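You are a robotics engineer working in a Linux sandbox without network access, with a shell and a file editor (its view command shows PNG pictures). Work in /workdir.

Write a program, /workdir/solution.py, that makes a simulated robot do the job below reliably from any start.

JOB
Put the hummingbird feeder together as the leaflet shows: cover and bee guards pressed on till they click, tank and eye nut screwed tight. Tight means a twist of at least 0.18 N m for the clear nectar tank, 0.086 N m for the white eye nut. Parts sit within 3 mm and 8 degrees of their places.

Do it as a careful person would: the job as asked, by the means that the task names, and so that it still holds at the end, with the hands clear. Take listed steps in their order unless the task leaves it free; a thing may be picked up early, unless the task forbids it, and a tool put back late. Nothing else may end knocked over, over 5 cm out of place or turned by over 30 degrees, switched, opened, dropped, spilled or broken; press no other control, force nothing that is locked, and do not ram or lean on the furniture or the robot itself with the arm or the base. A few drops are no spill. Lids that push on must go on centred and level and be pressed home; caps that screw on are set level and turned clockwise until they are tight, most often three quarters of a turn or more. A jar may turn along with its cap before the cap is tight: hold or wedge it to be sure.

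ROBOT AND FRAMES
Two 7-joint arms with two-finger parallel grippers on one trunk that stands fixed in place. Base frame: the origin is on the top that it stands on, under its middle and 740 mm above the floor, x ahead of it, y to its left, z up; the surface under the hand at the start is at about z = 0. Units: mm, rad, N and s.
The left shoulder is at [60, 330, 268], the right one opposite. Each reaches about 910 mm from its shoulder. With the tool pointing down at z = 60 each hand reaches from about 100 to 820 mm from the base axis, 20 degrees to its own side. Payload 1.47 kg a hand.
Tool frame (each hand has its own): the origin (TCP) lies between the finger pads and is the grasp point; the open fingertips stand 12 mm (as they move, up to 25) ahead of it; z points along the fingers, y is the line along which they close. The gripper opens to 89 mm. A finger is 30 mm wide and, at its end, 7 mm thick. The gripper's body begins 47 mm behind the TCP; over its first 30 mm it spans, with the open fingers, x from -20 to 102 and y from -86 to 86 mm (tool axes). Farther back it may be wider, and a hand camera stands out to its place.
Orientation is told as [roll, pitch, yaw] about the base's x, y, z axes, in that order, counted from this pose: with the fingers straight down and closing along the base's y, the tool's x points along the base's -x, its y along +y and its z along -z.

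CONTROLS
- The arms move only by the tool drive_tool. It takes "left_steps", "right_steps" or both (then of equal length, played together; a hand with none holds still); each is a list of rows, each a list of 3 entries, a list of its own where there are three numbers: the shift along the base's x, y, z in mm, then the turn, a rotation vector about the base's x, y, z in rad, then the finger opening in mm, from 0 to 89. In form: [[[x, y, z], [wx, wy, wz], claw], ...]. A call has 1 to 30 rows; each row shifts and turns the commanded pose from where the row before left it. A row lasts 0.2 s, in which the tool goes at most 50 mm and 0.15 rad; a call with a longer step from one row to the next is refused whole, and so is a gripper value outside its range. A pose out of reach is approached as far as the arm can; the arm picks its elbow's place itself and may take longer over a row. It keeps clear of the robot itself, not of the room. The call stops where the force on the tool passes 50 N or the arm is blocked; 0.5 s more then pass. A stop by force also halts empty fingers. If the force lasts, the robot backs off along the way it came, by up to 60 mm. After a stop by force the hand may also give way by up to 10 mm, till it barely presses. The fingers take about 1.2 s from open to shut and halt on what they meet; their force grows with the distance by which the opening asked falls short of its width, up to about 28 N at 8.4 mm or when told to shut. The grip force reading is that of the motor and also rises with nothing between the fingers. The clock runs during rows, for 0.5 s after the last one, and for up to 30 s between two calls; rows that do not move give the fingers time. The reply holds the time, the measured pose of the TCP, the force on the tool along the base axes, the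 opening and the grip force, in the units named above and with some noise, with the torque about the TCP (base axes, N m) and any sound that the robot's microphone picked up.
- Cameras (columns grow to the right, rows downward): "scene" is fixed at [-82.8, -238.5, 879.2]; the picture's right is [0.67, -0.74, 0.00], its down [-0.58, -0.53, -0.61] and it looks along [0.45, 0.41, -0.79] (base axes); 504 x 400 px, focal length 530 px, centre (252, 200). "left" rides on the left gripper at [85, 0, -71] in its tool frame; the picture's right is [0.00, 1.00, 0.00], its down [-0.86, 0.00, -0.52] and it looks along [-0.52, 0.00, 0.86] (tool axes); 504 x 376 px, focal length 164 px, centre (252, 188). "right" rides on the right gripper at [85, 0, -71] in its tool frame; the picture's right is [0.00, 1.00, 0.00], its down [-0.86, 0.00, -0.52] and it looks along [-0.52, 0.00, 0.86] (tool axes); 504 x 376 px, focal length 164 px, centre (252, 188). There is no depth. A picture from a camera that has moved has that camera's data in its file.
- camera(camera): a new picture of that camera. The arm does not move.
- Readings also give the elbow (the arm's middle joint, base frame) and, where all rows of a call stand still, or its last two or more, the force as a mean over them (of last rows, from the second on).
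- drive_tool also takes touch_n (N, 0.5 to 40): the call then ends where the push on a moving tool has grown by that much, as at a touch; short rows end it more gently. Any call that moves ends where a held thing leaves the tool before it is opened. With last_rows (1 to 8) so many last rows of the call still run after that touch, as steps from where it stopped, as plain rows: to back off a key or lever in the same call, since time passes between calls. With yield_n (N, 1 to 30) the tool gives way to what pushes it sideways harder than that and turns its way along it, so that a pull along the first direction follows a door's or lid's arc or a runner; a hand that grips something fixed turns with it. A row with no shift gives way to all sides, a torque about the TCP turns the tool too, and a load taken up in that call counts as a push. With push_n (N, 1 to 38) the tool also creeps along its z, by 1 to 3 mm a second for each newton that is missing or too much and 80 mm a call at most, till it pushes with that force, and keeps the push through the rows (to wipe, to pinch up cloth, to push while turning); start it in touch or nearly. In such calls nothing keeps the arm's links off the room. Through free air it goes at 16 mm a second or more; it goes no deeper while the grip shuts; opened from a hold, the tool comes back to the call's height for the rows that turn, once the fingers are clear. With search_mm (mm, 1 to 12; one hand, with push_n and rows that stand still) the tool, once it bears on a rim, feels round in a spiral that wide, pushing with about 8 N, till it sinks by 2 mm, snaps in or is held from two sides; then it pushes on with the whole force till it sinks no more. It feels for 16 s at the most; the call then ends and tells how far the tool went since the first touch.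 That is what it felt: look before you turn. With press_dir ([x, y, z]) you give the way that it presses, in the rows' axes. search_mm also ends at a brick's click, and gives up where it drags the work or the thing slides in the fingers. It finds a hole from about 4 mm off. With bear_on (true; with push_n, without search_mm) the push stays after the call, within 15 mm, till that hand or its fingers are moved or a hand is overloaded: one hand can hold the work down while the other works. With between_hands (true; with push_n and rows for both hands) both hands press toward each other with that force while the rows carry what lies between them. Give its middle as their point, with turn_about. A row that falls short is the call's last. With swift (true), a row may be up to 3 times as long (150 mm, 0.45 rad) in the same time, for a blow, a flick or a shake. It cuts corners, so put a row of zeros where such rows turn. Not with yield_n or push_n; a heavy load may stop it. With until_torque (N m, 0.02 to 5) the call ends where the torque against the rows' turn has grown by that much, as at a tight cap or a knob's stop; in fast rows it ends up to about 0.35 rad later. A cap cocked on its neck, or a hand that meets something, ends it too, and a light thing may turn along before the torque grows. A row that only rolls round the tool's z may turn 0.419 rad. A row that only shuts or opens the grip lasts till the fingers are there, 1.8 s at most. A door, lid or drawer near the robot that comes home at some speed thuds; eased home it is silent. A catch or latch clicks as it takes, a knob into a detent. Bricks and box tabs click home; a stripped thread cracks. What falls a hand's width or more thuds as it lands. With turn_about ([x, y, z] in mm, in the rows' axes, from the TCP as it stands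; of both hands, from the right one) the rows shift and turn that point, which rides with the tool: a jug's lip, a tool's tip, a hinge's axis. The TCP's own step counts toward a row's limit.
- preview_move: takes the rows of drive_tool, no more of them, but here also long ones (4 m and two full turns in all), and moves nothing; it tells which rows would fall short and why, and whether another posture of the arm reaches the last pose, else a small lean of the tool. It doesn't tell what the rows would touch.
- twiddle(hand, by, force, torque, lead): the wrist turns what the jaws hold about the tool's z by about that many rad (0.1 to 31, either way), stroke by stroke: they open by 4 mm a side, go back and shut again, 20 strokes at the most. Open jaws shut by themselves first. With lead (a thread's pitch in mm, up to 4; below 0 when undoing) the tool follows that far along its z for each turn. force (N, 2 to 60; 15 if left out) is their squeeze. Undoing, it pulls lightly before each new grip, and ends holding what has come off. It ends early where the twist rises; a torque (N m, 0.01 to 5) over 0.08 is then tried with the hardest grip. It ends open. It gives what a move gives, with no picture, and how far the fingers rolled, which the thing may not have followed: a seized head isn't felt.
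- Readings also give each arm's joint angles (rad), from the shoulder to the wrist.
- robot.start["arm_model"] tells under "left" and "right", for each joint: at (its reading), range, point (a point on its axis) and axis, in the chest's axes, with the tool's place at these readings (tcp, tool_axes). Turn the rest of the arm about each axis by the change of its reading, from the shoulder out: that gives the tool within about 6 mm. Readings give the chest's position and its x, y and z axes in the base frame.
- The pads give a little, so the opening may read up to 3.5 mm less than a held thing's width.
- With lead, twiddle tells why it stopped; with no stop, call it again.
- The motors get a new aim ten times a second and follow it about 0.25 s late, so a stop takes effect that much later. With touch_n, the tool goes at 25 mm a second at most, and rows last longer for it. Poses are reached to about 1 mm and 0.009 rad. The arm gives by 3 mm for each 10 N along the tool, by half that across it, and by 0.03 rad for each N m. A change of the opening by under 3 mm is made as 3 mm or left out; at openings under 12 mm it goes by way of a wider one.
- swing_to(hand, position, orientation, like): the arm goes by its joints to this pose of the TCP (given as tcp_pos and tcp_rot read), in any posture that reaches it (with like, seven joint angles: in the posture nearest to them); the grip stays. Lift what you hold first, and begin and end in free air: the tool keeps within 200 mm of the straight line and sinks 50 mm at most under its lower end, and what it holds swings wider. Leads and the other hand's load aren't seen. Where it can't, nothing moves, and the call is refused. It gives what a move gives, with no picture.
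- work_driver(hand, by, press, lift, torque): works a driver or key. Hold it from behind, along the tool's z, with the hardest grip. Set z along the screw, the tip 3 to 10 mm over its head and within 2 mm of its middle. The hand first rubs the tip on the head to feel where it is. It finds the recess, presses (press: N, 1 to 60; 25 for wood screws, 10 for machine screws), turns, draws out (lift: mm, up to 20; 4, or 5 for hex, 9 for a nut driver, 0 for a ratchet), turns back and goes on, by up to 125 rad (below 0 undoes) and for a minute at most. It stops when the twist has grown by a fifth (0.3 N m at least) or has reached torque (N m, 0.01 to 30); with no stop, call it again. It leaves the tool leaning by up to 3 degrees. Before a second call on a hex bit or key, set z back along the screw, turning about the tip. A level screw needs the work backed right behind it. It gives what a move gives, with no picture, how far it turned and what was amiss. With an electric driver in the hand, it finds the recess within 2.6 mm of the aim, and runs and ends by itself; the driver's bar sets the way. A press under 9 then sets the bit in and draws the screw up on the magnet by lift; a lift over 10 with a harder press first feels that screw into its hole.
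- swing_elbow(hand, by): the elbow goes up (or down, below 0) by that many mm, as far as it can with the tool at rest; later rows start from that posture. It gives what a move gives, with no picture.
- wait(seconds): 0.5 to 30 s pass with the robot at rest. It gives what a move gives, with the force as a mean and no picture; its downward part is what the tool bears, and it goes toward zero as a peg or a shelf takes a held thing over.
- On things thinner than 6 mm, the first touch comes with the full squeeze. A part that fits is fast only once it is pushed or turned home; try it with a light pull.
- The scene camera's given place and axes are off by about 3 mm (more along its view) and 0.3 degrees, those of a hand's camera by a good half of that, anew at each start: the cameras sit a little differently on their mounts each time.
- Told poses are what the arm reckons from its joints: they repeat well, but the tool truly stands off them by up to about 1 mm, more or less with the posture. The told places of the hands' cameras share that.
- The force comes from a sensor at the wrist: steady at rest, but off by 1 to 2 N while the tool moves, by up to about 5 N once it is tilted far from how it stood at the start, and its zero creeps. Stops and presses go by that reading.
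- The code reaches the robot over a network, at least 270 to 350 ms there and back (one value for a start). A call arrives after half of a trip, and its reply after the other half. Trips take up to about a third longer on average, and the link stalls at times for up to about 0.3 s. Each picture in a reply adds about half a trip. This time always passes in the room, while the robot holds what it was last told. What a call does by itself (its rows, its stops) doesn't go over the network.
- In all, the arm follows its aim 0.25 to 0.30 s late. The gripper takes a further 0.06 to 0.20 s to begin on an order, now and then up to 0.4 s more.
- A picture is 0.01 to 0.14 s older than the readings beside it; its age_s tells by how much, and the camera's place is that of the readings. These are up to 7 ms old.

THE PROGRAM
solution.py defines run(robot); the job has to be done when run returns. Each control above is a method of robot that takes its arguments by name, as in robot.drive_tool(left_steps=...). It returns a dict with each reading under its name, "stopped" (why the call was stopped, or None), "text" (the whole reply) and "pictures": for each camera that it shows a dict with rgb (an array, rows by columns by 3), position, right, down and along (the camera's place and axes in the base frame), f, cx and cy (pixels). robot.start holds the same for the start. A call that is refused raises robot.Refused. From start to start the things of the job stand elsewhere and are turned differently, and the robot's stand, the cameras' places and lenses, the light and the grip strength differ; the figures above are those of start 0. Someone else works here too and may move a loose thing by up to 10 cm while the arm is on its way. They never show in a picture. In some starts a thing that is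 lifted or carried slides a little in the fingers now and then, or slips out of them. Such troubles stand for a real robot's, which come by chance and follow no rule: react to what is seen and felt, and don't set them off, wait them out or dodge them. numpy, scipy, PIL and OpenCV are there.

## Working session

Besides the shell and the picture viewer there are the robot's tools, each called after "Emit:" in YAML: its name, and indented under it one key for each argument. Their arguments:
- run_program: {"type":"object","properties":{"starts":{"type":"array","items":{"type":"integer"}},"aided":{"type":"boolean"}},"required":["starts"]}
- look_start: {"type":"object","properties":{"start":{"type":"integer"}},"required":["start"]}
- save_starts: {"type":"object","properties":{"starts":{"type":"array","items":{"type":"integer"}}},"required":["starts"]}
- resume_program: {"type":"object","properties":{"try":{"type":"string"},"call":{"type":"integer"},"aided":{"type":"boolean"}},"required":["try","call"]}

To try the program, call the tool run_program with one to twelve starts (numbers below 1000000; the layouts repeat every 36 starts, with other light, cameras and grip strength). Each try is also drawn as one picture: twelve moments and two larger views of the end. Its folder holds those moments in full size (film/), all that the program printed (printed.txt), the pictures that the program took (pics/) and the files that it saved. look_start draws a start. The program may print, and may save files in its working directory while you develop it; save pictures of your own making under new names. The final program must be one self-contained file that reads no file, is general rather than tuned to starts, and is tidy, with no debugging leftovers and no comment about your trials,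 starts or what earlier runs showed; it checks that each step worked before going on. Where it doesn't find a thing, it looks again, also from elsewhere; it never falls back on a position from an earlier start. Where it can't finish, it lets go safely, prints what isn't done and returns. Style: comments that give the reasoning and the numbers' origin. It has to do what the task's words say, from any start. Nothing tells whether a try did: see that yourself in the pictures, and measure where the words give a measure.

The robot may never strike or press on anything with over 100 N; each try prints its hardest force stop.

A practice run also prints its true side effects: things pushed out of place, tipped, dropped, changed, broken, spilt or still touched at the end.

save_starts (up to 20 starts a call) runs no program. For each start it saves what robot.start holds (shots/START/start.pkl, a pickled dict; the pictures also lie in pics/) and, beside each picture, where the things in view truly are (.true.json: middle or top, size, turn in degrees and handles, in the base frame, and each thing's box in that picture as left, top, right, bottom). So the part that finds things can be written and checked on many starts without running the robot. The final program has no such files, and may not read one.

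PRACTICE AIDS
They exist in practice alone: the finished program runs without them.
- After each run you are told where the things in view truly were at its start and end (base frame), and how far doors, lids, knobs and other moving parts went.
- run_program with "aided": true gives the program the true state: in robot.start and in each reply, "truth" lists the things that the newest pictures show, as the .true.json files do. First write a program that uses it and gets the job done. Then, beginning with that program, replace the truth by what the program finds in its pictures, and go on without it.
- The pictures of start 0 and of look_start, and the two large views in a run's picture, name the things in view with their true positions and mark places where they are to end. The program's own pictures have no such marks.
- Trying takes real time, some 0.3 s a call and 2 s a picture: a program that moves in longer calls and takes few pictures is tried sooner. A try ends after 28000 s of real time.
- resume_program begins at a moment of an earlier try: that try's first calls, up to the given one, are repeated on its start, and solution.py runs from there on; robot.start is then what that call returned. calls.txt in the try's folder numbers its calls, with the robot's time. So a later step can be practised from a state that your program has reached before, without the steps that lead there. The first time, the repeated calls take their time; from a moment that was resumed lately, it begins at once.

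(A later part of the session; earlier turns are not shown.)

View /workdir/v/a.png

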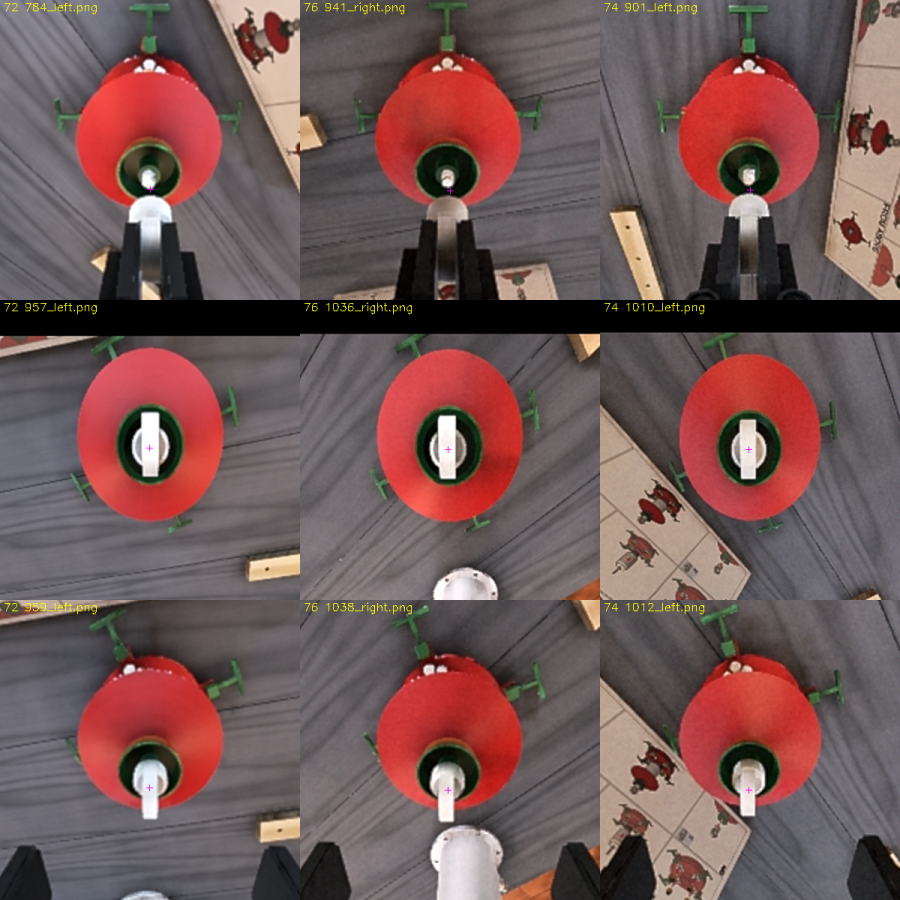

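```bash
cd /workdir && awk -F'[# ]' '$2>=758' runs/057_start75/notes.txt | cut -c1-260 | head -70
```

```text
#761 1290s feeder rain hat [ 429.5 -126.2   16. ] yaw 44.9 tilt 0.0 0.90 turn 0.00 0.90 [ 429.5 -126.2   16. ] yaw 44.9 tilt 0.0
#761 1290s seated ant moat 0.76 0.78
#761 1290s ===== eye nut try 1
#761 1290s plan eye nut [ 538.5 -426.5    2. ] yaw 164.7 tilt 16.5 right Seat cost 0.82 w 29.4 lean 17>0 to [ 429. -126.  188.]
#770 1305s inspect eye nut True [ 534.9 -424.9    0.2] yaw 163.3 tilt 1.0  19
#770 1305s plan eye nut [ 534.9 -424.9    0.2] yaw 163.3 tilt 1.0 right Seat cost 0.52 w 29.4 lean 1>0 to [ 429. -126.  188.]
#785 1323s held eye nut [0.59 0.44 4.29] [-0.27 -6.82  0.52] moved 3.88 found 0.36 0.73
#785 1323s SLIP
#785 1323s feeder rain hat [ 429.  -126.9   16. ] yaw 44.9 tilt 0.0 0.89 turn -1.00 0.89 [ 429.  -126.9   16. ] yaw 44.9 tilt 0.0
#792 1337s held eye nut [ 0.29 -0.24 -1.61] [-0.15 -2.97 -0.45] moved 1.31 found 0.70 0.83
#805 1364s ===== eye nut try 2
#805 1364s plan eye nut [ 580.6 -480.1   -2.5] yaw -105.0 tilt 0.1 right Seat cost 0.49 w 29.4 lean 0>0 to [ 429. -127.  188.]
#810 1368s inspect eye nut True [ 582.4 -480.1    0.1] yaw -105.1 tilt 0.6  19
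#810 1368s plan eye nut [ 582.4 -480.1    0.1] yaw -105.1 tilt 0.6 right Seat cost 0.49 w 29.4 lean 1>0 to [ 429. -127.  188.]
#823 1388s held eye nut [0.66 0.33 4.38] [-0.61 -6.82 -0.28] moved 4.00 found 0.40 0.78
#823 1388s SLIP
#823 1388s feeder rain hat [ 429.5 -126.8   16. ] yaw 44.9 tilt 0.0 0.87 turn -1.00 0.87 [ 429.5 -126.8   16. ] yaw 44.9 tilt 0.0
#829 1403s held eye nut [ 0.56 -0.17 -1.54] [ 0.07 -3.64 -0.46] moved 1.11 found 0.73 0.78
#837 1417s ===== eye nut try 3
#837 1417s plan eye nut [ 580.  -480.3   -3.2] yaw 75.1 tilt 0.1 right Seat cost 0.49 w 29.4 lean 0>0 to [ 430. -127.  188.]
#842 1422s inspect eye nut True [ 581.9 -480.4    0.1] yaw 74.8 tilt 0.5  19
#842 1422s plan eye nut [ 581.9 -480.4    0.1] yaw 74.8 tilt 0.5 right Seat cost 0.49 w 29.4 lean 1>0 to [ 430. -127.  188.]
#856 1443s held eye nut [2.82 0.46 0.76] [ 0.73 -8.18  3.62] moved 3.13 found 0.35 0.64
#856 1443s SLIP
#856 1443s feeder rain hat [ 428.8 -126.7   16. ] yaw 44.9 tilt 0.0 0.87 turn -1.00 0.87 [ 428.8 -126.7   16. ] yaw 44.9 tilt 0.0
#862 1456s held eye nut [-2.31 -0.57  2.35] [-0.93 -0.29 -1.38] moved 0.93 found 0.76 0.88
#868 1466s ===== eye nut try 4
#868 1466s plan eye nut [ 540.6 -419.6    1. ] yaw -89.9 tilt 0.5 right Seat cost 0.49 w 29.4 lean 0>0 to [ 429. -127.  188.]
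#873 1472s inspect eye nut True [ 541.5 -419.2    0.1] yaw -85.4 tilt 0.5  19
#873 1472s plan eye nut [ 541.5 -419.2    0.1] yaw -85.4 tilt 0.5 right Seat cost 0.49 w 29.4 lean 0>0 to [ 429. -127.  188.]
#886 1491s held eye nut [0.43 0.31 3.72] [ 0.07 -6.98  0.34] moved 3.26 found 0.44 0.67
#886 1491s SLIP
#886 1491s feeder rain hat [ 429.3 -126.7   16. ] yaw 44.9 tilt 0.0 0.88 turn -1.00 0.88 [ 429.3 -126.7   16. ] yaw 44.9 tilt 0.0
#892 1505s held eye nut [-0.79 -0.34  0.2 ] [ 0.07 -2.13 -0.88] moved 0.98 found 0.74 0.79
#897 1516s ===== eye nut try 5
#897 1516s plan eye nut [ 580.2 -480.2   -2.2] yaw 75.2 tilt 0.4 right Seat cost 0.49 w 29.4 lean 0>0 to [ 429. -127.  188.]
#902 1520s inspect eye nut True [ 582.  -480.6    0.1] yaw 75.4 tilt 0.5  19
#902 1520s plan eye nut [ 582.  -480.6    0.1] yaw 75.4 tilt 0.5 right Seat cost 0.49 w 29.4 lean 0>0 to [ 429. -127.  188.]
#918 1542s held eye nut [ 2.62  0.51 -0.33] [ 0.93 -3.89  1.69] moved 2.17 found 0.36 0.51
#918 1542s feeder rain hat [ 429.9 -127.    16. ] yaw 44.9 tilt 0.0 0.88 turn -1.00 0.88 [ 429.9 -127.    16. ] yaw 44.9 tilt 0.0
#924 1556s touch eye nut [0.09 0.55 6.99]
#927 1587s twist 0.01 4.35 False [ 431.4 -126.   237.1] [0.9 0.6 5.7]
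#928 1593s pull 2.90
#935 1626s twist 0.02 7.48 False [ 430.3 -126.   235.5] [-1.6 -0.2  6.6]
#941 1662s twist 0.01 10.62 False [ 431.3 -126.   235.6] [-1.  -1.4  6.4]
#947 1696s twist 0.01 13.76 False [ 431.6 -125.5  235.2] [-1.3 -0.4  8.1]
#953 1727s twist 0.00 16.89 False [ 431.8 -125.3  233.8] [ 0.5 -0.8  7.1]
#959 1756s twist 0.01 19.02 True [ 431.1 -124.5  233.4] [-1.8 -0.6  0. ]
#961 1766s tighten 0.01 7.74 [0.4 0.3 0. ] [-2.2 -0.7  7.8]
#963 1776s tighten 0.03 7.74 [0.4 0.2 0. ] [-2.  -0.4  7.8]
#965 1786s tighten 0.01 7.74 [0.2 0.1 0. ] [ 0.2 -0.2  6.9]
#967 1795s tighten 0.03 7.74 [ 0.4  0.2 -0.1] [-0.3 -0.4  8.4]
#969 1804s tighten 0.02 7.74 [ 0.2  0.  -0.1] [0.4 0.5 8.1]
#971 1814s tighten 0.02 7.74 [ 0.  -0.6 -0.1] [-0.1 -0.3  7. ]
#973 1822s tighten 0.01 7.74 [-0.3 -0.7 -0.1] [1.6 0.1 6.5]
#976 1839s twist 0.03 20.03 False [ 432.6 -124.5  233.1] [-1.3 -0.3  5.9]
#982 1870s twist 0.01 23.18 False [ 432.2 -124.8  232. ] [ 0.5 -1.   6.5]
#988 1897s twist 0.02 26.31 False [ 432.  -126.1  231.8] [0.9 0.4 5.3]
#994 1922s twist 0.01 27.72 True [ 430.3 -126.7  231.4] [-1.5  0.2  0. ]
#996 1932s tighten 0.02 7.74 [ 0.5  0.8 -0.1] [-2.4 -1.9  8.2]
#998 1940s tighten 0.02 7.74 [ 0.3  0.4 -0.1] [-1.6  0.1  8.1]
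#1000 1949s tighten 0.01 7.74 [ 0.2 -0.1 -0.2] [0.1 1.4 7. ]
#1002 1959s tighten 0.03 7.74 [ 0.1  0.  -0.2] [0.3 0.2 7.3]
#1004 1969s tighten 0.01 7.74 [ 0.3 -0.1 -0.3] [-1.5  0.1  7.7]
#1006 1979s tighten 0.03 7.74 [ 0.1  0.1 -0.3] [-0.1  0.   7. ]
#1008 1989s tighten 0.03 7.74 [-0.1 -0.2 -0.3] [0.3 0.  7. ]
#1011 2011s twist 0.02 29.45 False [ 432.1 -125.4  231. ] [-2.1  0.   6.2]
#1017 2049s twist 0.03 32.59 False [ 432.5 -126.6  230.2] [ 1.2 -2.2  6.8]
#1023 2083s twist 0.00 35.74 False [ 429.8 -124.8  230. ] [-2.4  0.3  6.3]
#1029 2113s twist -0.02 38.10 True [ 432.  -125.6  230.8] [-1.1 -0.3 -0.1]
```

```bash
cd /workdir && dev/l.sh 057_start75 776 793 200; sed -n 120,249p src/75_look.py
```

```text
776 dri r 1  p [535.1, -424.1, 72.9] r [ 0.   -0.01 -1.86] F [-0.8, -0.9, 0.3] Tz 0.01 op 41.7 sw 14 q7 -1.189 
777 dri r 8 {'touch_n': 5} p [535.6, -423.8, 42.1] r [ 0.   -0.01 -1.86] F [-1.0, -1.1, 0.4] Tz 0.02 op 41.7 sw 16 q7 -1.134 
778 dri r 1  p [535.1, -424.0, 43.3] r [-0.01 -0.02 -1.85] F [-1.0, -0.7, 0.2] Tz 0.02 op 41.7 sw 16 q7 -1.138 
779 dri r 1  p [535.0, -424.0, 43.2] r [-0.01 -0.02 -1.85] F [-1.0, -0.7, 0.3] Tz 0.01 op 28.8 sw 16 q7 -1.138 
780 dri r 2  p [535.3, -424.5, 65.2] r [ 0.   -0.01 -1.86] F [-0.7, -1.0, 0.2] Tz 0.01 op 28.8 sw 15 q7 -1.175 
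781 pre r 
782 dri r 15  p [488.5, -186.1, 277.9] r [-0.   -0.   -0.79] F [-1.4, -1.6, -0.2] Tz 0.02 op 28.8 sw -10 q7 -2.15 
783 cam r 
784 dri r 2  p [429.4, -126.1, 278.0] r [-0.   -0.   -0.79] F [-1.2, -1.1, 0.2] Tz 0.02 op 28.8 sw -23 q7 -2.126 
785 cam r 
#785 1323s held eye nut [0.59 0.44 4.29] [-0.27 -6.82  0.52] moved 3.88 found 0.36 0.73
#785 1323s SLIP
#785 1323s feeder rain hat [ 429.  -126.9   16. ] yaw 44.9 tilt 0.0 0.89 turn -1.00 0.89 [ 429.  -126.9   16. ] yaw 44.9 tilt 0.0
786 pre r 
787 dri r 30  p [490.4, -435.1, 277.5] r [0.01 0.11 3.05] F [-0.6, -0.9, 0.0] Tz 0.04 op 28.8 sw -26 q7 -0.487 
788 dri r 7  p [486.3, -456.6, 107.0] r [0.   0.12 2.88] F [-0.8, -1.1, 0.1] Tz 0.02 op 28.8 sw -12 q7 -0.3 
789 cam r 
790 dri r 2  p [567.3, -477.4, 105.3] r [-0.01  0.12  2.89] F [-0.7, -1.1, 0.1] Tz 0.04 op 28.8 sw -24 q7 -0.469 
791 swi r 0 {'by': 400} p [567.2, -477.3, 105.8] r [-0.01  0.12  2.89] F [-0.8, -0.7, 0.1] Tz 0.03 op 28.8 sw -13 q7 -0.305 ['R out of reach, approached as far as the arm can: row 1']
792 cam r 
#792 1337s held eye nut [ 0.29 -0.24 -1.61] [-0.15 -2.97 -0.45] moved 1.31 found 0.70 0.83
793 swi r 0 {'by': 400} p [567.4, -477.3, 105.7] r [-0.01  0.12  2.89] F [-0.8, -1.0, 0.1] Tz 0.02 op 28.8 sw -7 q7 -0.187 ['R out of reach, approached as far as the arm can: row 1']
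                    self.follow_load(pictures)
                return pictures
        raise Trouble(f"the {hand} hand can't get a view")

    def look_round(self, near):
        """Brings what is known round a place up to date, with whichever hand gets there."""
        clear = 240 if TANK in self.scene.missing() else 130      # it may stand there, 175 mm tall
        near = near * (1, 1, 0) + 10 * EZ
        past = [t for t in self.scene.things if norm((t.middle - near)[:2]) < t.kind.radius + 15]
        for hand in sorted(HANDS, key=lambda h: abs(norm(near - self.rig.arms[h].shoulder) - 520)):
            try:
                self.scene.update(self.look(hand, near, 20, clear, past=past), near, 220)
                return
            except Trouble:
                continue

    def inspect(self, hand, thing, like=None):
        """Measures a loose thing from close by; forgets it if it is no longer there."""
        top = apply(thing.X, thing.kind.hull)[:, 2].max()
        clear = max(top - thing.middle[2] + 55, 1.3 * thing.kind.radius)
        pictures = self.look(hand, thing.middle, thing.kind.radius, clear, like, [thing])
        self.scene.update(pictures, thing.middle, 180, thing)

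    def calibrate(self, hand, thing):
        """A camera sits up to 3 mm off its told place. That error turns with the hand while the
        basin stays, so pictures from all round it tell the two apart."""
        arm, pictures = self.rig.arms[hand], []
        near = thing.middle
        top = max(apply(t.X, t.kind.hull)[:, 2].max() for t in self.feeder_parts() + [thing])
        for roll, back in ((-2.4, 0), (-1.2, 75), (0, 0), (1.2, 75), (2.4, 0)):
            R = arm.pose_at(heading(near - arm.shoulder), 0, 0, roll)[:3, :3]
            for z in top + np.array([80, 130, 200]):
                T = pose((near[0], near[1], z), R) @ pose((-back, 0, 0))
                if self.room(hand).allows(T, 89):
                    if self.visit(hand, T, 89.0):
                        pictures.append(self.picture(hand))
                    break
        others = [t for t in self.scene.things if t is not thing]
        mount, X = self.rig.mounts[hand], upright(thing.X, COVER_SEAT * (thing.kind is BOWL))
        for reaches in ((8, 6, 4), (3, 2, 1.5)):
            X, found = fit(thing.kind, X, pictures, (5, 5, 0.3, 0.002, 0.002, 0.1),
                           reaches, None, others, mount)
        self.note("mount", hand, mount * (1, 1, 1, 1000, 1000, 1000), found, len(pictures), X)
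        if len(pictures) < 3 or found < 0.6:
            mount[:] = 0
            raise Trouble(f"the {hand} camera could not be calibrated")
        self.calibrated.add(hand)

    def feeder_parts(self):
        return [t for t in self.scene.things if t.seat is not None or t is self.feeder]

    def set_feeder(self, X):
        self.feeder.X = X
        for thing in self.scene.things:
            if thing.seat is not None:
                thing.X = X @ thing.seat

    def landmark(self):
        """The part by which the feeder is found: the cover, till the hat hides it."""
        return next((t for t in self.feeder_parts() if t.kind is HAT), self.feeder)

    def turn_of_feeder(self, X, pictures, loose):
        """The turn from pose X at which its lugs, perches and flowers lie best on their colours.
        Its edges show no more than about 3 degrees of turn."""
        angles = np.arange(-45, 45) * DEG
        marks = [(COVER, LUGS)] + [(t.kind, apply(t.seat, t.kind.fine))
                                   for t in self.feeder_parts() if t.kind in (PERCH, FLOWER)]
        scores = -0.1 * np.abs(angles)       # where nothing shows, it hasn't turned
        for kind, points in marks:
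            places = apply(X, points @ about_z(-angles))
            for picture, usable in self.scene.masks(kind, places[45].mean(0), pictures, loose):
                colour = picture.share(kind.colour) * usable
                scores += sample(colour, picture.project(places)).mean(1)
        return angles[scores.argmax()]

    def fit_feeder(self, X, pictures):
        """Fits the cover's pose, beginning at X. Gives the share of outline found, and the pose."""
        parts, mark = self.feeder_parts(), self.landmark()
        loose = [t for t in self.scene.things if t not in parts]

        def fitted(X):
            if mark is self.feeder:
                seated = [Thing(t.kind, X @ t.seat) for t in parts if t is not mark]
                Y, found = fit(BOWL, X, pictures, (4, 4, 1, 0.003, 0.003, 0.1),
                               others=loose + seated)
                return found, upright(Y, COVER_SEAT)
            # What matters under the hat is the stem, which the hat's hub is round.
            Y, found = fit(HAT, X @ mark.seat, pictures, (4, 4, 2, 0.03, 0.03, 0.001), others=loose)
            return found, shifted(X, apply(Y - X @ mark.seat, (0, 0, 30)) * (1, 1, 0))

        found, X = fitted(X)
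        turn = self.turn_of_feeder(X, pictures, loose)
        again = fitted(X @ spin(EZ, turn)) if abs(turn) > 1.5 * DEG else (found, X)
        self.note("feeder", mark.kind.name, X, found, "turn", turn / DEG, *again)
        return again if again[0] > found - 0.02 else (found, X)

    def measure_feeder(self, pictures):
        """Finds the feeder again, since pushing drags and turns it. Gives whether it was found."""
        scene, mark = self.scene, self.landmark()
        found, X = self.fit_feeder(self.feeder.X, pictures)
        if found < 0.8:
            loose = [t for t in scene.things if t not in self.feeder_parts()]
            masks = scene.masks(mark.kind, mark.middle, pictures, loose)
            Y = match(mark.kind, [mark.X], mark.middle, 120, masks)[0][1]
            afar = self.fit_feeder(Y @ inv(mark.X) @ self.feeder.X, pictures)
            found, X = max((found, X), afar, key=lambda pair: pair[0])
        if found > 0.5:
            self.set_feeder(X)
        return found > 0.5

    def is_displaced(self, perch, pictures):
        """A seated perch shows over 0.8 of its outline where it belongs, another under 0.4."""
        others = [t for t in self.scene.things if t is not perch]
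        views = self.scene.views(apply(perch.X, PERCH.hull), pictures, others)
        spread = (2, 2, 0.5, 0.02, 0.02, 0.05)
        return (bool(views)
                and fit(PERCH, perch.X, views, spread, (3, 2, 1.5), others=others)[1] < 0.55)

    def check_perches(self, hand, pictures):
        """A perch only stands in its socket. One that a closer look, too, shows to have been
        knocked out is to be fitted again."""
        for perch in [t for t in self.feeder_parts() if t.kind is PERCH]:
            if self.is_displaced(perch, pictures):
                self.note("PERCH DOUBT", perch.X)
                closer = self.look(hand, perch.middle, PERCH.radius, 90, past=[perch])
                self.measure_feeder(closer)
                if self.is_displaced(perch, closer):
                    self.note("PERCH GONE", perch.X)
                    self.scene.things.remove(perch)
                    self.lost = perch.middle
```

```bash
cd /workdir && sed -n 1,86p src/75_look.py; ls runs/057_start75/pics | sed -n 1,400p | tr '\n' ' ' | tail -c 1500; cat dev/crop.py; cat dev/again.py
```

```text
# ======================================================================================
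# Looking
# ======================================================================================

# Azimuth from the shoulder (degrees, toward the arm's own side), radius and outward lean. The
# upright views cover the table up to the arm's foot, the leaning ones all that it can reach.
SURVEY = ((55, 380, 0), (55, 540, 0.5), (5, 540, 0.5), (5, 380, 0), (-45, 380, 0), (-45, 540, 0.5))
LUGS = COVER.fine[np.linalg.norm(COVER.fine[:, :2], axis=1) > 68]


class Watcher(Mover):
    """Takes the hand cameras to where they see what is needed."""

    def __init__(self, robot):
        super().__init__(robot)
        self.feeder = None          # the covered basin, once the cover is on
        self.calibrated = set()
        self.tries = 0              # since the last part was fitted; each looks from another side

    def picture(self, hand):
        picture = self.rig.picture(hand)
        picture.table = self.scene.table
        load = self.state(hand)[1]
        if load is not None:
            picture.own.append((load.kind.mesh, picture.tool @ inv(load.G)))
        return picture

    def follow_load(self, pictures):
        """Sees whether the part has slid or pivoted between the pads, and follows it if so."""
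        load, kind = self.load, self.load.kind
        views, X = [p.in_hand() for p in pictures[-2:]], inv(load.G)
        stays = fit(kind, X, views, (0.3, 0.3, 0.5, 0.01, 0.01, 0.01), (1.5,))[1]
        Y, found = fit(kind, X, views, (2, 0.3, 5, 0.01, 0.15, 0.02), (8, 5, 3, 2, 1.5))
        # Along the line of sight the fit is unsure, so only what moves in the picture counts.
        now, then = (views[0].project(apply(Z, kind.cloud)) for Z in (Y, X))
        moved = np.linalg.norm(now - then, axis=1).mean()
        self.note("held", kind.name, apply(Y, kind.middle) - apply(X, kind.middle),
                  rotvec(Y @ inv(X)) / DEG, "moved", moved, "found", stays, found)
        load.astray = max(stays, found) < 0.3       # a held part shows half its outline or more
        if moved > 3 and found > max(0.5, stays + 0.2):
            self.note("SLIP")
            load.G, load.slid = inv(Y), True
            for picture in pictures:
                picture.own[1] = (kind.mesh, picture.tool @ Y)

    def note(self, *words):
        pass

    def prepare(self):
        """The leaflet tells where the railing is, so it is looked for before the arms travel."""
        rig = self.rig
        overhead = Picture(rig.call("camera", camera="scene")["pictures"]["scene"], rig.shapes())
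        first = [overhead] + [rig.picture(hand) for hand in HANDS]
        self.scene.leaflet = find_leaflet(first)
        self.get_ready()
        self.survey(first=first)

    def survey(self, turn=0.0, first=()):
        """Looks the whole table over with both hands, then closer wherever a patch is in doubt.
        first: the pictures that the leaflet is known from, if it is to be placed better."""
        scene, pictures = self.scene, []
        for hand in HANDS:
            arm = self.rig.arms[hand]
            for azimuth, radius, lean in SURVEY:
                for z, less in itertools.product((300, HIGH), (0, 70, 140)):
                    T = arm.pose_at(arm.side * azimuth * DEG + turn, radius - less, z, 0, 0, -lean)
                    if self.can_look_from(self.room(hand), hand, T):
                        if self.visit(hand, T, 89.0):
                            pictures.append(self.picture(hand))
                        break
        if not pictures:
            raise Trouble("the hands can't get a view of the table")
        if first:
            scene.leaflet = find_leaflet(first + pictures)
        scene.chart_table(pictures)
        scene.update(pictures, TABLE_MIDDLE, 900)
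        for colour, near in list(scene.hints):
            if any(kind.colour == colour for kind in scene.missing()):
                self.look_round(near)

    def viewpoints(self, hand, near, clear, like, others):
        """Pairs of tool poses from which the camera sees a place from two sides, the TCP at least
        `clear` away from it. The first is nearly over it. The second has it between the fingers,
        if possible with the tool turned like the pose given."""
_right.png 639_right.json 639_right.png 649_left.json 649_left.png 651_left.json 651_left.png 654_left.json 654_left.png 657_left.json 657_left.png 671_left.json 671_left.png 673_left.json 673_left.png 688_left.json 688_left.png 690_left.json 690_left.png 701_left.json 701_left.png 703_left.json 703_left.png 752_left.json 752_left.png 754_left.json 754_left.png 759_left.json 759_left.png 761_left.json 761_left.png 770_left.json 770_left.png 772_left.json 772_left.png 784_left.json 784_left.png 786_left.json 786_left.png 789_left.json 789_left.png 792_left.json 792_left.png 803_left.json 803_left.png 806_left.json 806_left.png 815_left.json 815_left.png 818_left.json 818_left.png 824_right.json 824_right.png 827_right.json 827_right.png 841_right.json 841_right.png 843_right.json 843_right.png 847_right.json 847_right.png 850_right.json 850_right.png 866_right.json 866_right.png 868_right.json 868_right.png 880_right.json 880_right.png 882_right.json 882_right.png 886_right.json 886_right.png 888_right.json 888_right.png 899_right.json 899_right.png 901_right.json 901_right.png 913_right.json 913_right.png 915_right.json 915_right.png 919_right.json 919_right.png 921_right.json 921_right.png 931_right.json 931_right.png 933_right.json 933_right.png 944_right.json 944_right.png 946_right.json 946_right.png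 950_right.json 950_right.png 952_right.json 952_right.png 960_right.json 960_right.png 962_right.json 962_right.png 977_right.json 977_right.png 979_right.json 979_right.png exec(open('/workdir/dev/rec.py').read())
run=sys.argv[1]; c=np.array(eval(sys.argv[2]),float); R=float(sys.argv[3]); calls=list(map(int,sys.argv[4:]))
w,P=load(run,min(calls)-6,max(calls)); tiles=[]
for n in calls:
    n=max(k for k in P if k<=n); p=P[n]; uv=p.project(c); d=(c-p.eye)@p.axes[:,2]; s=170/(R/d*p.f)
    im=cv2.warpAffine(p.rgb,np.array([[s,0,170-s*uv[0]],[0,s,170-s*uv[1]]]),(340,340),flags=cv2.INTER_CUBIC); im=(np.clip(im/255,0,1)**.7*255).astype(np.uint8)[...,::-1].copy()
    cv2.putText(im,str(n),(4,16),0,.55,(0,255,255),2); tiles.append(im)
while len(tiles)%4 and len(tiles)>4: tiles.append(0*im)
cv2.imwrite('v/a.png',np.concatenate([np.concatenate(tiles[i:i+4],1) for i in range(0,len(tiles),4)]))
# b=again(run,K,upto): feeds the recorded replies from state K through the present code; stops before call upto+1, at a mismatch, or at the first Trouble after `upto`
exec(open('/workdir/dev/st.py').read())
class Halt(BaseException): pass
def fmt(w):
    if isinstance(w,np.ndarray) and w.shape==(4,4): return show(w)
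    if isinstance(w,Plan): return f"{w.hand} {type(w.goal).__name__} cost {w.cost:.2f} w {w.width} lean {lean_of(w.pick)/DEG:.0f}>{lean_of(w.rest@w.G)/DEG:.0f} to {show(w.rest)}"
    return f"{w:.2f}" if isinstance(w,(float,np.floating)) else str(w)
def builder(run,K):
    f=open(f'/workdir/runs/{run}/record.pkl','rb')
    class Robot:
        class Refused(Exception): pass
        start=unpack(pickle.load(f)); n=K; upto=K; halt=None
        def __getattr__(s,name):
            def g(**k):
                if s.n>=s.upto: raise Halt('end')
                c,r=pickle.load(f); s.n+=1
                if c!=name: raise Halt(f'mismatch at {s.n}: {name} vs {c}')
                if isinstance(r,str): raise s.Refused(r)
                return unpack(r)
            return g
    for _ in range(K): pickle.load(f)
    b=Builder(Robot()); d,sc,things,fi,mounts,asked,reply=Up(open(f'/workdir/runs/{run}/state_{K}.pkl','rb')).load()
    b.__dict__.update(d); state(b,f'/workdir/runs/{run}/state_{K}.pkl'); b.rig.asked=asked; b.rig.reply.update(reply)
    return b
def again(run,K,upto,talk=False):
    b=builder(run,K); R=b.rig.robot; R.upto=upto
    Watcher.note=(lambda s,*w:print('#',R.n,*map(fmt,w))) if talk else (lambda s,*w:None)
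    call=Rig.call
    def c(self,control,**k):
        r=call(self,control,**k)
        if R.n>=upto: raise Halt('end')
        return r
    Rig.call=c
    try:
        attempt(b.advance,b.next_step()); b.build()
    except Halt as e: print('halt',R.n,e)
    finally: Rig.call=call
    return b
```

```bash
cd /workdir && cat dev/rec.py | head -30; python3 - <<'E'
import cv2,numpy as np
fs=['841','843','847','850','880','882','977','979']
ims=[cv2.imread(f'/workdir/runs/057_start75/pics/{f}_right.png') for f in fs]
T=[cv2.resize(i[150:330,162:342],None,fx=2,fy=2,interpolation=cv2.INTER_CUBIC) for i in ims]
for t,f in zip(T,fs): cv2.putText(t,f,(4,16),0,.55,(0,255,255),2)
cv2.imwrite('/workdir/v/a.png',np.vstack([np.hstack(T[:4]),np.hstack(T[4:])]))
E
```

```text
# load(run) -> rig, {call: Picture}
import os,glob,pickle,types,time,sys
os.environ['OMP_NUM_THREADS']='1'
for f in sorted(glob.glob('/workdir/src/*.py')): exec(compile(open(f).read(),f,'exec'))
np.set_printoptions(precision=2,suppress=True,linewidth=170)
def unpack(r):
    r=dict(r); r['pictures']={k:dict(v,rgb=cv2.imdecode(v['rgb'],1)) for k,v in r['pictures'].items()}; return r
def load(run,lo=0,hi=10**9):
    f=open(f'/workdir/runs/{run}/record.pkl','rb'); w=Watcher(types.SimpleNamespace(start=unpack(pickle.load(f)))); rig=w.rig; n=0; P={}
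    sh=rig.robot.start['pictures']
    if len(sh)==3: w.scene.leaflet=find_leaflet([rig.picture(h,sh[h]) for h in HANDS]+[Picture(sh['scene'],rig.shapes())])
    while n<hi:
        try: c,r=pickle.load(f)
        except EOFError: break
        n+=1
        if isinstance(r,str): continue
        rig.reply.update({k:v for k,v in r.items() if k!='pictures'})
        if c=='camera' and n>=lo:
            (h,s),=unpack(r)['pictures'].items(); P[n]=rig.picture(h,s) if h!='scene' else Picture(s,rig.shapes())
    return w,P
def show(X): return f"{X[:3,3].round(1)} yaw {heading(X[:3,0])/DEG:.0f} tilt {angle_between(X[:3,2],EZ)/DEG:.0f}"
def overlay(pics,items,path='v/a.png',size=300,zoom=1.3):
    tiles=[]; h=size//2
    for p in pics:
        kind,X=items[0]; c=p.project(apply(X,kind.middle)); d=(apply(X,kind.middle)-p.eye)@p.axes[:,2]; s=h/(max(kind.radius,22)/d*p.f*zoom)
        M=np.array([[s,0,h-s*c[0]],[0,s,h-s*c[1]]]); im=cv2.warpAffine(p.rgb,M,(size,size),flags=cv2.INTER_CUBIC); im=(np.clip(im/255,0,1)**.7*255).astype(np.uint8)
        for kind,X in items:
            _,uv,_,o=model_edges(kind,X,p,[],kind.creases)
            for (u,v),oo in zip(uv*s+M[:,2],o):
                if 0<=u<size-1 and 0<=v<size-1: im[int(v+.5),int(u+.5)]=(0,255,255) if oo else (255,0,255)
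```

View /workdir/v/a.png

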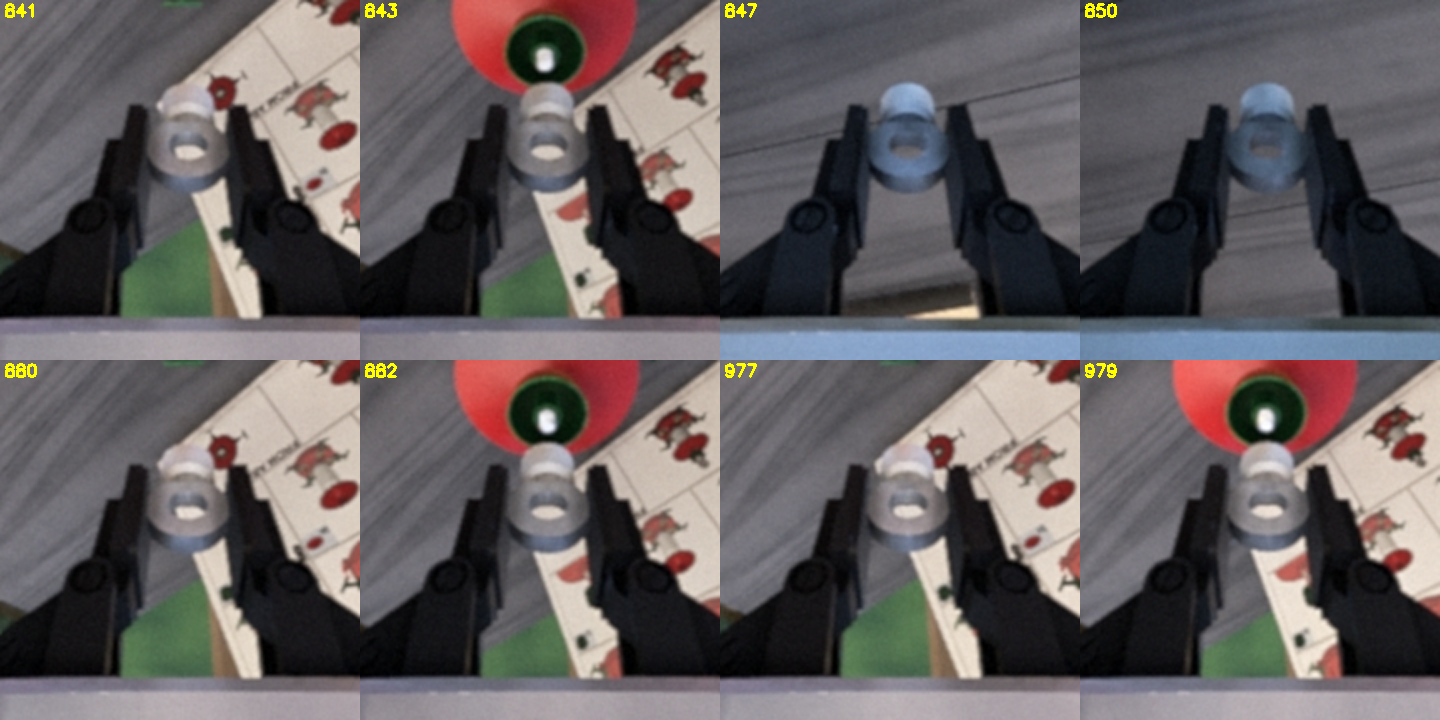

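```bash
cd /workdir && sed -n 1,290p src/40_vision.py
```

```text
# ======================================================================================
# Seeing. Things are found by their colour and outline and then measured by fitting their
# model's edges to the pictures.
# ======================================================================================

# For each colour, a mix of red, green and blue that is high on it and low on all else nearby.
CONTRAST = {"red": (1, -1, 0), "green": (-1, 1, 0), "yellow": (0, 1, -1), "white": (0, 0, 1),
            "wood": (1.5, 0, -0.5), "paper": (1, 0, -1)}
GRID = 4        # px: what hides the table is worked out on a grid this coarse
SQUARE = np.ones((2, 2), np.uint8)


def ramp(x, zero_at, one_at):
    return np.clip((x - zero_at) / (one_at - zero_at), 0, 1)


def sample(image, uv, mode=cv2.INTER_LINEAR):
    """The image at the pixel positions uv (rows, columns, 2); 0 outside it."""
    uv = np.clip(uv, -1e4, 1e4).astype(np.float32)
    return cv2.remap(image, uv[..., 0], uv[..., 1], mode)


class Table:
    """The table's top: a rectangle with corners low and high in the level frame X."""

    def __init__(self, X, low, high):
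        self.X, self.low, self.high = X, low, high

    def inside(self, points):
        """How far the points lie inside its edge."""
        xy = apply(inv(self.X), points)[..., :2]
        return np.minimum(xy - self.low, self.high - xy).min(-1)


class Picture:
    """A picture with the place of its camera. mount: the error of a hand camera's seat (shift
    and turn, tool axes), shared by all its pictures so that a calibration reaches them all."""

    def __init__(self, shot, robot_shapes, tool=None, opening=89.0, mount=None):
        self.rgb = np.asarray(shot["rgb"], np.float32)
        self.size = np.array(self.rgb.shape[1::-1])
        self.f, self.centre = shot["f"], np.array([shot["cx"], shot["cy"]]) - 0.5
        axes = np.array([shot["right"], shot["down"], shot["along"]], float).T
        self.told = pose(shot["position"], Rotation.from_matrix(axes).as_matrix())
        self.tool, self.mount, self.robot_shapes = tool, mount, robot_shapes
        self.own = []       # the hand in front of its own camera
        if tool is not None:
            boxes = np.r_[finger_boxes(opening), HAND_BOXES[:3]]
            self.own = [(Mesh([box(*b) for b in boxes]), tool)]
        self.table, self.cache = None, {}
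        self.place()

    def place(self):
        self.eye, self.axes = self.told[:3, 3], self.told[:3, :3]
        if self.tool is not None:
            R = self.tool[:3, :3]
            self.eye, self.axes = self.eye + R @ self.mount[:3], rot(R @ self.mount[3:]) @ self.axes

    def in_hand(self):
        """The same picture with the tool's frame for the base frame."""
        twin, back = copy.copy(self), inv(self.tool)
        twin.eye, twin.axes = apply(back, self.eye), back[:3, :3] @ self.axes
        twin.own = [(self.own[0][0], np.eye(4))]
        return twin

    def project(self, points):
        q = (points - self.eye) @ self.axes
        return q[..., :2] / np.maximum(q[..., 2:], 1e-3) * self.f + self.centre

    def rays(self, uv):
        flat = (np.asarray(uv, float) - self.centre) / self.f
        return np.concatenate([flat, np.ones_like(flat[..., :1])], -1) @ self.axes.T

    def on_plane(self, uv, z):
        rays = self.rays(uv)
        return self.eye + rays * (z - self.eye[2]) / np.minimum(rays[..., 2:], -1e-6)

    def contains(self, uv, border=3):
        return ((uv > border) & (uv < self.size - 1 - border)).all(-1)

    def depth(self, mesh, X, rays):
        return mesh.depth(apply(inv(X), self.eye), rays @ X[:3, :3])

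    def kept(self, key, make):
        if key not in self.cache:
            self.cache[key] = make()
        return self.cache[key]

    def contrast(self, colour):
        mix = CONTRAST.get(colour, (1 / 3, 1 / 3, 1 / 3))
        return self.kept(("contrast", colour), lambda: self.rgb @ np.array(mix, np.float32))

    def open_view(self, leaflet=None):
        """1 where the picture looks down past the robot (and the leaflet), else 0."""
        def make():
            u, v = np.meshgrid(*(np.arange(GRID / 2, n, GRID) for n in self.size))
            rays = self.rays(np.stack([u, v], -1)).reshape(-1, 3)
            rays /= np.linalg.norm(rays, axis=1)[:, None]
            hidden = rays[:, 2] > -0.2
            for mesh, X in self.own + ([] if leaflet is None else [(LEAFLET.mesh, leaflet)]):
                hidden |= np.isfinite(self.depth(mesh, X, rays))
            for *centre, radius in self.robot_shapes:
                ball = centre - self.eye
                if norm(ball) > radius + 15:
                    along, touch = rays @ ball, math.sqrt(ball @ ball - radius ** 2)
                    meets = along - np.sqrt(np.maximum(along ** 2 - touch ** 2, 0))
                    hidden |= (along > touch) & (self.eye[2] + meets * rays[:, 2] > 0)
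            hidden = cv2.dilate(hidden.reshape(u.shape).astype(np.uint8), np.ones((3, 3), np.uint8))
            return 1 - cv2.resize(hidden, tuple(map(int, self.size)),
                                  interpolation=cv2.INTER_NEAREST).astype(np.float32)
        return self.kept(("open", None if leaflet is None else leaflet.tobytes()), make)

    def tones(self):
        """log(red / green), log(green / blue) and log(blue), each less that of the grey table,
        which takes out the camera's exposure and colour cast. The last is scaled up where the
        picture is so bright that white can't rise as far over the table as it usually does."""
        def make():
            rgb = cv2.GaussianBlur(self.rgb, (0, 0), 0.6) + 6
            some = rgb[::3, ::3]
            grey = ((some.min(2) > 0.75 * some.max(2)) & (some.max(2) < 215)
                    & (self.open_view()[::3, ::3] > 0))
            if self.table is not None:      # other tables stand near by, and some are greyish too
                uv = np.stack(np.meshgrid(*(np.arange(0, n, 3) for n in self.size)), -1)
                ours = grey & (self.table.inside(self.on_plane(uv, 0)) > 0)
                grey = ours if ours.sum() > 200 else grey
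            table = np.median(some[grey], 0) if grey.sum() > 200 else np.full(3, 100, np.float32)
            r, g, b = cv2.split(np.log(rgb / table))
            return r - g, g - b, b * max(1.0, 0.55 / math.log(261 / table[2]))
        return self.kept("tones", make)

    def share(self, colour):
        """How far each pixel has that colour, 0 to 1. The bounds lie between the tones measured
        on the things: white (0, 0.05, 0.8), wood (0.1, 0.26, 0.4), paper (0.08, 0.14, 0.4), yellow
        (0.2, 1.0, -0.8), green (-0.55, 0.45, -0.6), red (over 1, about 0) and the table (0, 0, -0.3
        to 0.2)."""
        def make():
            a, b, light = self.tones()
            if colour == "red":
                return ramp(a, 0.5, 0.85) * ramp(b, 0.65, 0.45)
            if colour == "green":
                return ramp(a, -0.12, -0.26) * ramp(b, 0.0, 0.12)
            if colour == "yellow":
                return ramp(b, 0.4, 0.65) * ramp(a, 0.6, 0.45) * ramp(a, -0.12, 0.0)
            if colour == "white":
                return (ramp(light, 0.22, 0.45) * ramp(np.abs(a), 0.25, 0.15)
                        * ramp(a + b, 0.25, 0.16))
            if colour == "wood":        # in a bright picture its top is burnt out to white
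                return np.maximum(ramp(self.rgb[..., 1], 235, 250), ramp(a + b, 0.14, 0.24)
                                  * ramp(a, 0.6, 0.45) * ramp(a, -0.1, -0.04) * ramp(b, 0.7, 0.5))
            if colour == "paper":       # the brighter it shows, the less of its cream is left
                return (ramp(a + b + 0.3 * light, 0.12, 0.2) * ramp(a, 0.3, 0.2)
                        * ramp(a, -0.06, -0.02) * ramp(b, 0.33, 0.25))
            return ramp(np.abs(a), 0.16, 0.1) * ramp(np.abs(b), 0.18, 0.12) * ramp(light, 0.5, 0.35)
        return self.kept(("share", colour), make)

    def silhouette(self, things, grow):
        """1 where the things' outlines, grown by so many px, cover the picture."""
        mask = np.zeros(self.rgb.shape[:2], np.uint8)
        for thing in things:
            for solid in thing.kind.solids:
                points = apply(thing.X, solid.reshape(-1, 3))
                if ((points - self.eye) @ self.axes[:, 2]).min() > 5:
                    uv = np.clip(self.project(points), -3000, 3000).round().astype(np.int32)
                    cv2.fillConvexPoly(mask, cv2.convexHull(uv), 1)
        return cv2.dilate(mask, np.ones((2 * grow + 1,) * 2, np.uint8)).astype(np.float32)


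def model_edges(kind, X, picture, hiders, creases):
    """Points on the edges that the picture should show: places, pixels, outward normals in the
    picture, and which of them lie on the thing's outline."""
    mesh = kind.mesh
    front = (mesh.normals * (mesh.quads[:, 0] - apply(inv(X), picture.eye))).sum(1) < 0
    first, second = front[mesh.sides].T
    chosen = np.nonzero((first != second) | (first & second & mesh.sharp & creases))[0]
    ends = apply(X, mesh.ends[chosen])
    uv = picture.project(ends)
    seen = picture.contains(uv, -200).all(1)
    chosen, ends, along = chosen[seen], ends[seen], (uv[:, 1] - uv[:, 0])[seen]
    if not len(chosen):
        return np.zeros((0, 3)), np.zeros((0, 2)), np.zeros((0, 2)), np.zeros(0, bool)
    length = np.linalg.norm(along, axis=1) + 1e-9
    run = np.cumsum(length)
    at = np.arange(0.5, run[-1], max(1.5, run[-1] / 600))
    k = np.searchsorted(run, at)
    t = ((run[k] - at) / length[k])[:, None]
    points = ends[k, 0] * t + ends[k, 1] * (1 - t)
    normals = along[k, ::-1] * (-1, 1) / (length[k] * np.where(first[chosen[k]], 1, -1))[:, None]
    uv, rays = picture.project(points), points - picture.eye
    keep = picture.contains(uv)
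    limit = 1 - 0.4 / np.linalg.norm(rays, axis=1)
    for other_mesh, Y in [(mesh, X)] + picture.own + hiders:
        keep[keep] = picture.depth(other_mesh, Y, rays[keep]) > limit[keep]
    points, uv, normals = points[keep], uv[keep], normals[keep]
    outline = np.isinf(picture.depth(mesh, X, picture.rays(uv + 1.2 * normals)))
    keep = outline | creases
    return points[keep], uv[keep], normals[keep], outline[keep]


def picture_edges(picture, colour, uv, normals, outline, reach):
    """How far along each normal the nearest strong edge lies (px), and how much it counts.

    On the outline the thing's colour must fall off outward; inside, any step in brightness does."""
    steps = np.arange(-reach - 0.75, reach + 0.8, 0.25)
    line = uv[:, None] + normals[:, None] * steps[None, :, None]
    tint, light = (sample(picture.contrast(c), line, cv2.INTER_CUBIC) for c in (colour, None))
    fall = np.where(outline[:, None], tint[:, :-6] - tint[:, 6:],
                    np.abs(light[:, :-6] - light[:, 6:]))
    steps = steps[3:-3]
    peak = np.zeros(fall.shape, bool)
    peak[:, 1:-1] = (fall[:, 1:-1] >= fall[:, :-2]) & (fall[:, 1:-1] > fall[:, 2:])
    nearness = np.exp(-0.5 * (steps / np.where(outline, reach, 1.2)[:, None]) ** 2)
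    j = np.clip(np.argmax(fall * peak * nearness, 1), 1, len(steps) - 2)
    row = np.arange(len(j))
    y0, y1, y2 = fall[row, j - 1], fall[row, j] * peak[row, j], fall[row, j + 1]
    offset = steps[j] + 0.25 * np.clip(0.5 * (y0 - y2) / np.minimum(y0 - 2 * y1 + y2, -1e-6), -1, 1)
    usual = max(float(np.median(y1[outline])) if outline.any() else 0.0, 10.0)
    return offset, np.where(outline, ramp(y1, max(3.0, 0.15 * usual), usual), ramp(y1, 8, 30))


MOUNT_SPREAD = np.array([2, 2, 2, 0.004, 0.004, 0.004])     # of a hand camera's seat, as told


def fit(kind, X, pictures, spread=(20, 20, 20, 0.5, 0.5, 0.5), reaches=(5, 3, 2, 1.5), axes=None,
        others=(), mount=None):
    """Moves pose X till the model's edges lie on the pictures' edges (Gauss-Newton).

    spread: how far the middle and the turn may be expected to differ from X, along the given
    axes (else the base's). reaches: px searched in each round. With a mount, the camera's seat
    is fitted too. Gives the pose and the share of the outline that was found where expected."""
    start, bias, found = X, 0.0, 0.0
    frame = np.kron(np.eye(2), np.eye(3) if axes is None else axes)
    prior = frame @ np.diag(1 / np.square(np.asarray(spread, float))) @ frame.T
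    middle = apply(X, kind.middle)
    hiders = [(t.kind.mesh, t.X) for t in others
              if norm((t.middle - middle)[:2]) < t.kind.radius + kind.radius + 40]
    for reach in reaches:
        terms = []
        for picture in pictures:
            points, uv, normals, outline = model_edges(kind, X, picture, hiders,
                                                       kind.creases and reach <= 2)
            if outline.sum() >= 8:
                offset, weight = picture_edges(picture, kind.colour, uv, normals, outline, reach)
                terms.append((picture, apply(inv(X), points), uv + normals * offset[:, None],
                              normals, outline, weight))
        if not terms:
            return X, 0.0
        for _ in range(3):
            # The unknowns: the pose (6), how much blur swells the outline (1), the mount (6).
            middle = apply(X, kind.middle)
            H, g = np.zeros((13, 13)), np.zeros(13)
            H[:6, :6], H[6, 6], H[7:, 7:] = prior, 1 / 0.15 ** 2, np.diag(MOUNT_SPREAD ** -2.0)
            g[:6] = prior @ np.r_[middle - apply(start, kind.middle),
                                  rotvec(X[:3, :3] @ start[:3, :3].T)]
            g[6] = H[6, 6] * bias
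            if mount is not None:
                g[7:] = H[7:, 7:] @ mount
            hits = []
            for picture, local, edge, normals, outline, weight in terms:
                points = apply(X, local)
                q = (points - picture.eye) @ picture.axes
                miss = ((picture.project(points) - edge) * normals).sum(1) + bias * outline
                slope = (np.c_[normals, -(normals * q[:, :2]).sum(1) / q[:, 2]]
                         * picture.f / q[:, 2:]) @ picture.axes.T
                J = np.c_[slope, np.cross(points - middle, slope), outline, np.zeros((len(q), 6))]
                if mount is not None:
                    R = picture.tool[:3, :3]
                    J[:, 7:] = -np.c_[slope @ R, np.cross(points - picture.eye, slope) @ R]
                # Neighbouring points err alike: a picture counts as 40 points good to 0.3 px.
                w = weight / (1 + (miss / (0.35 * reach)) ** 2) * min(1, 40 / len(q)) / 0.3 ** 2
                H += J.T @ (J * w[:, None])
                g += J.T @ (miss * w)
                hits.append(((np.abs(miss) < 1.0) & (weight > 0))[outline])
            step = -np.linalg.solve(H, g)
            X, bias = shifted(turned(X, step[3:6], middle), step[:3]), bias + step[6]
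            if mount is not None:
                mount += step[7:]
                for picture in pictures:
                    picture.place()
            found = float(np.concatenate(hits).mean())
    return X, found


def match(kind, guesses, near, reach, views):
    """Slides each guessed pose up to reach mm over the table and scores its outline against the
    pixels of its colour (overlap over union, nearby). views: (picture, mask of usable pixels).
    Gives (score, pose) at each guess's best place, the best first."""
    cell, z = kind.cell, near[2]
    slide = int(round(reach / cell))
```

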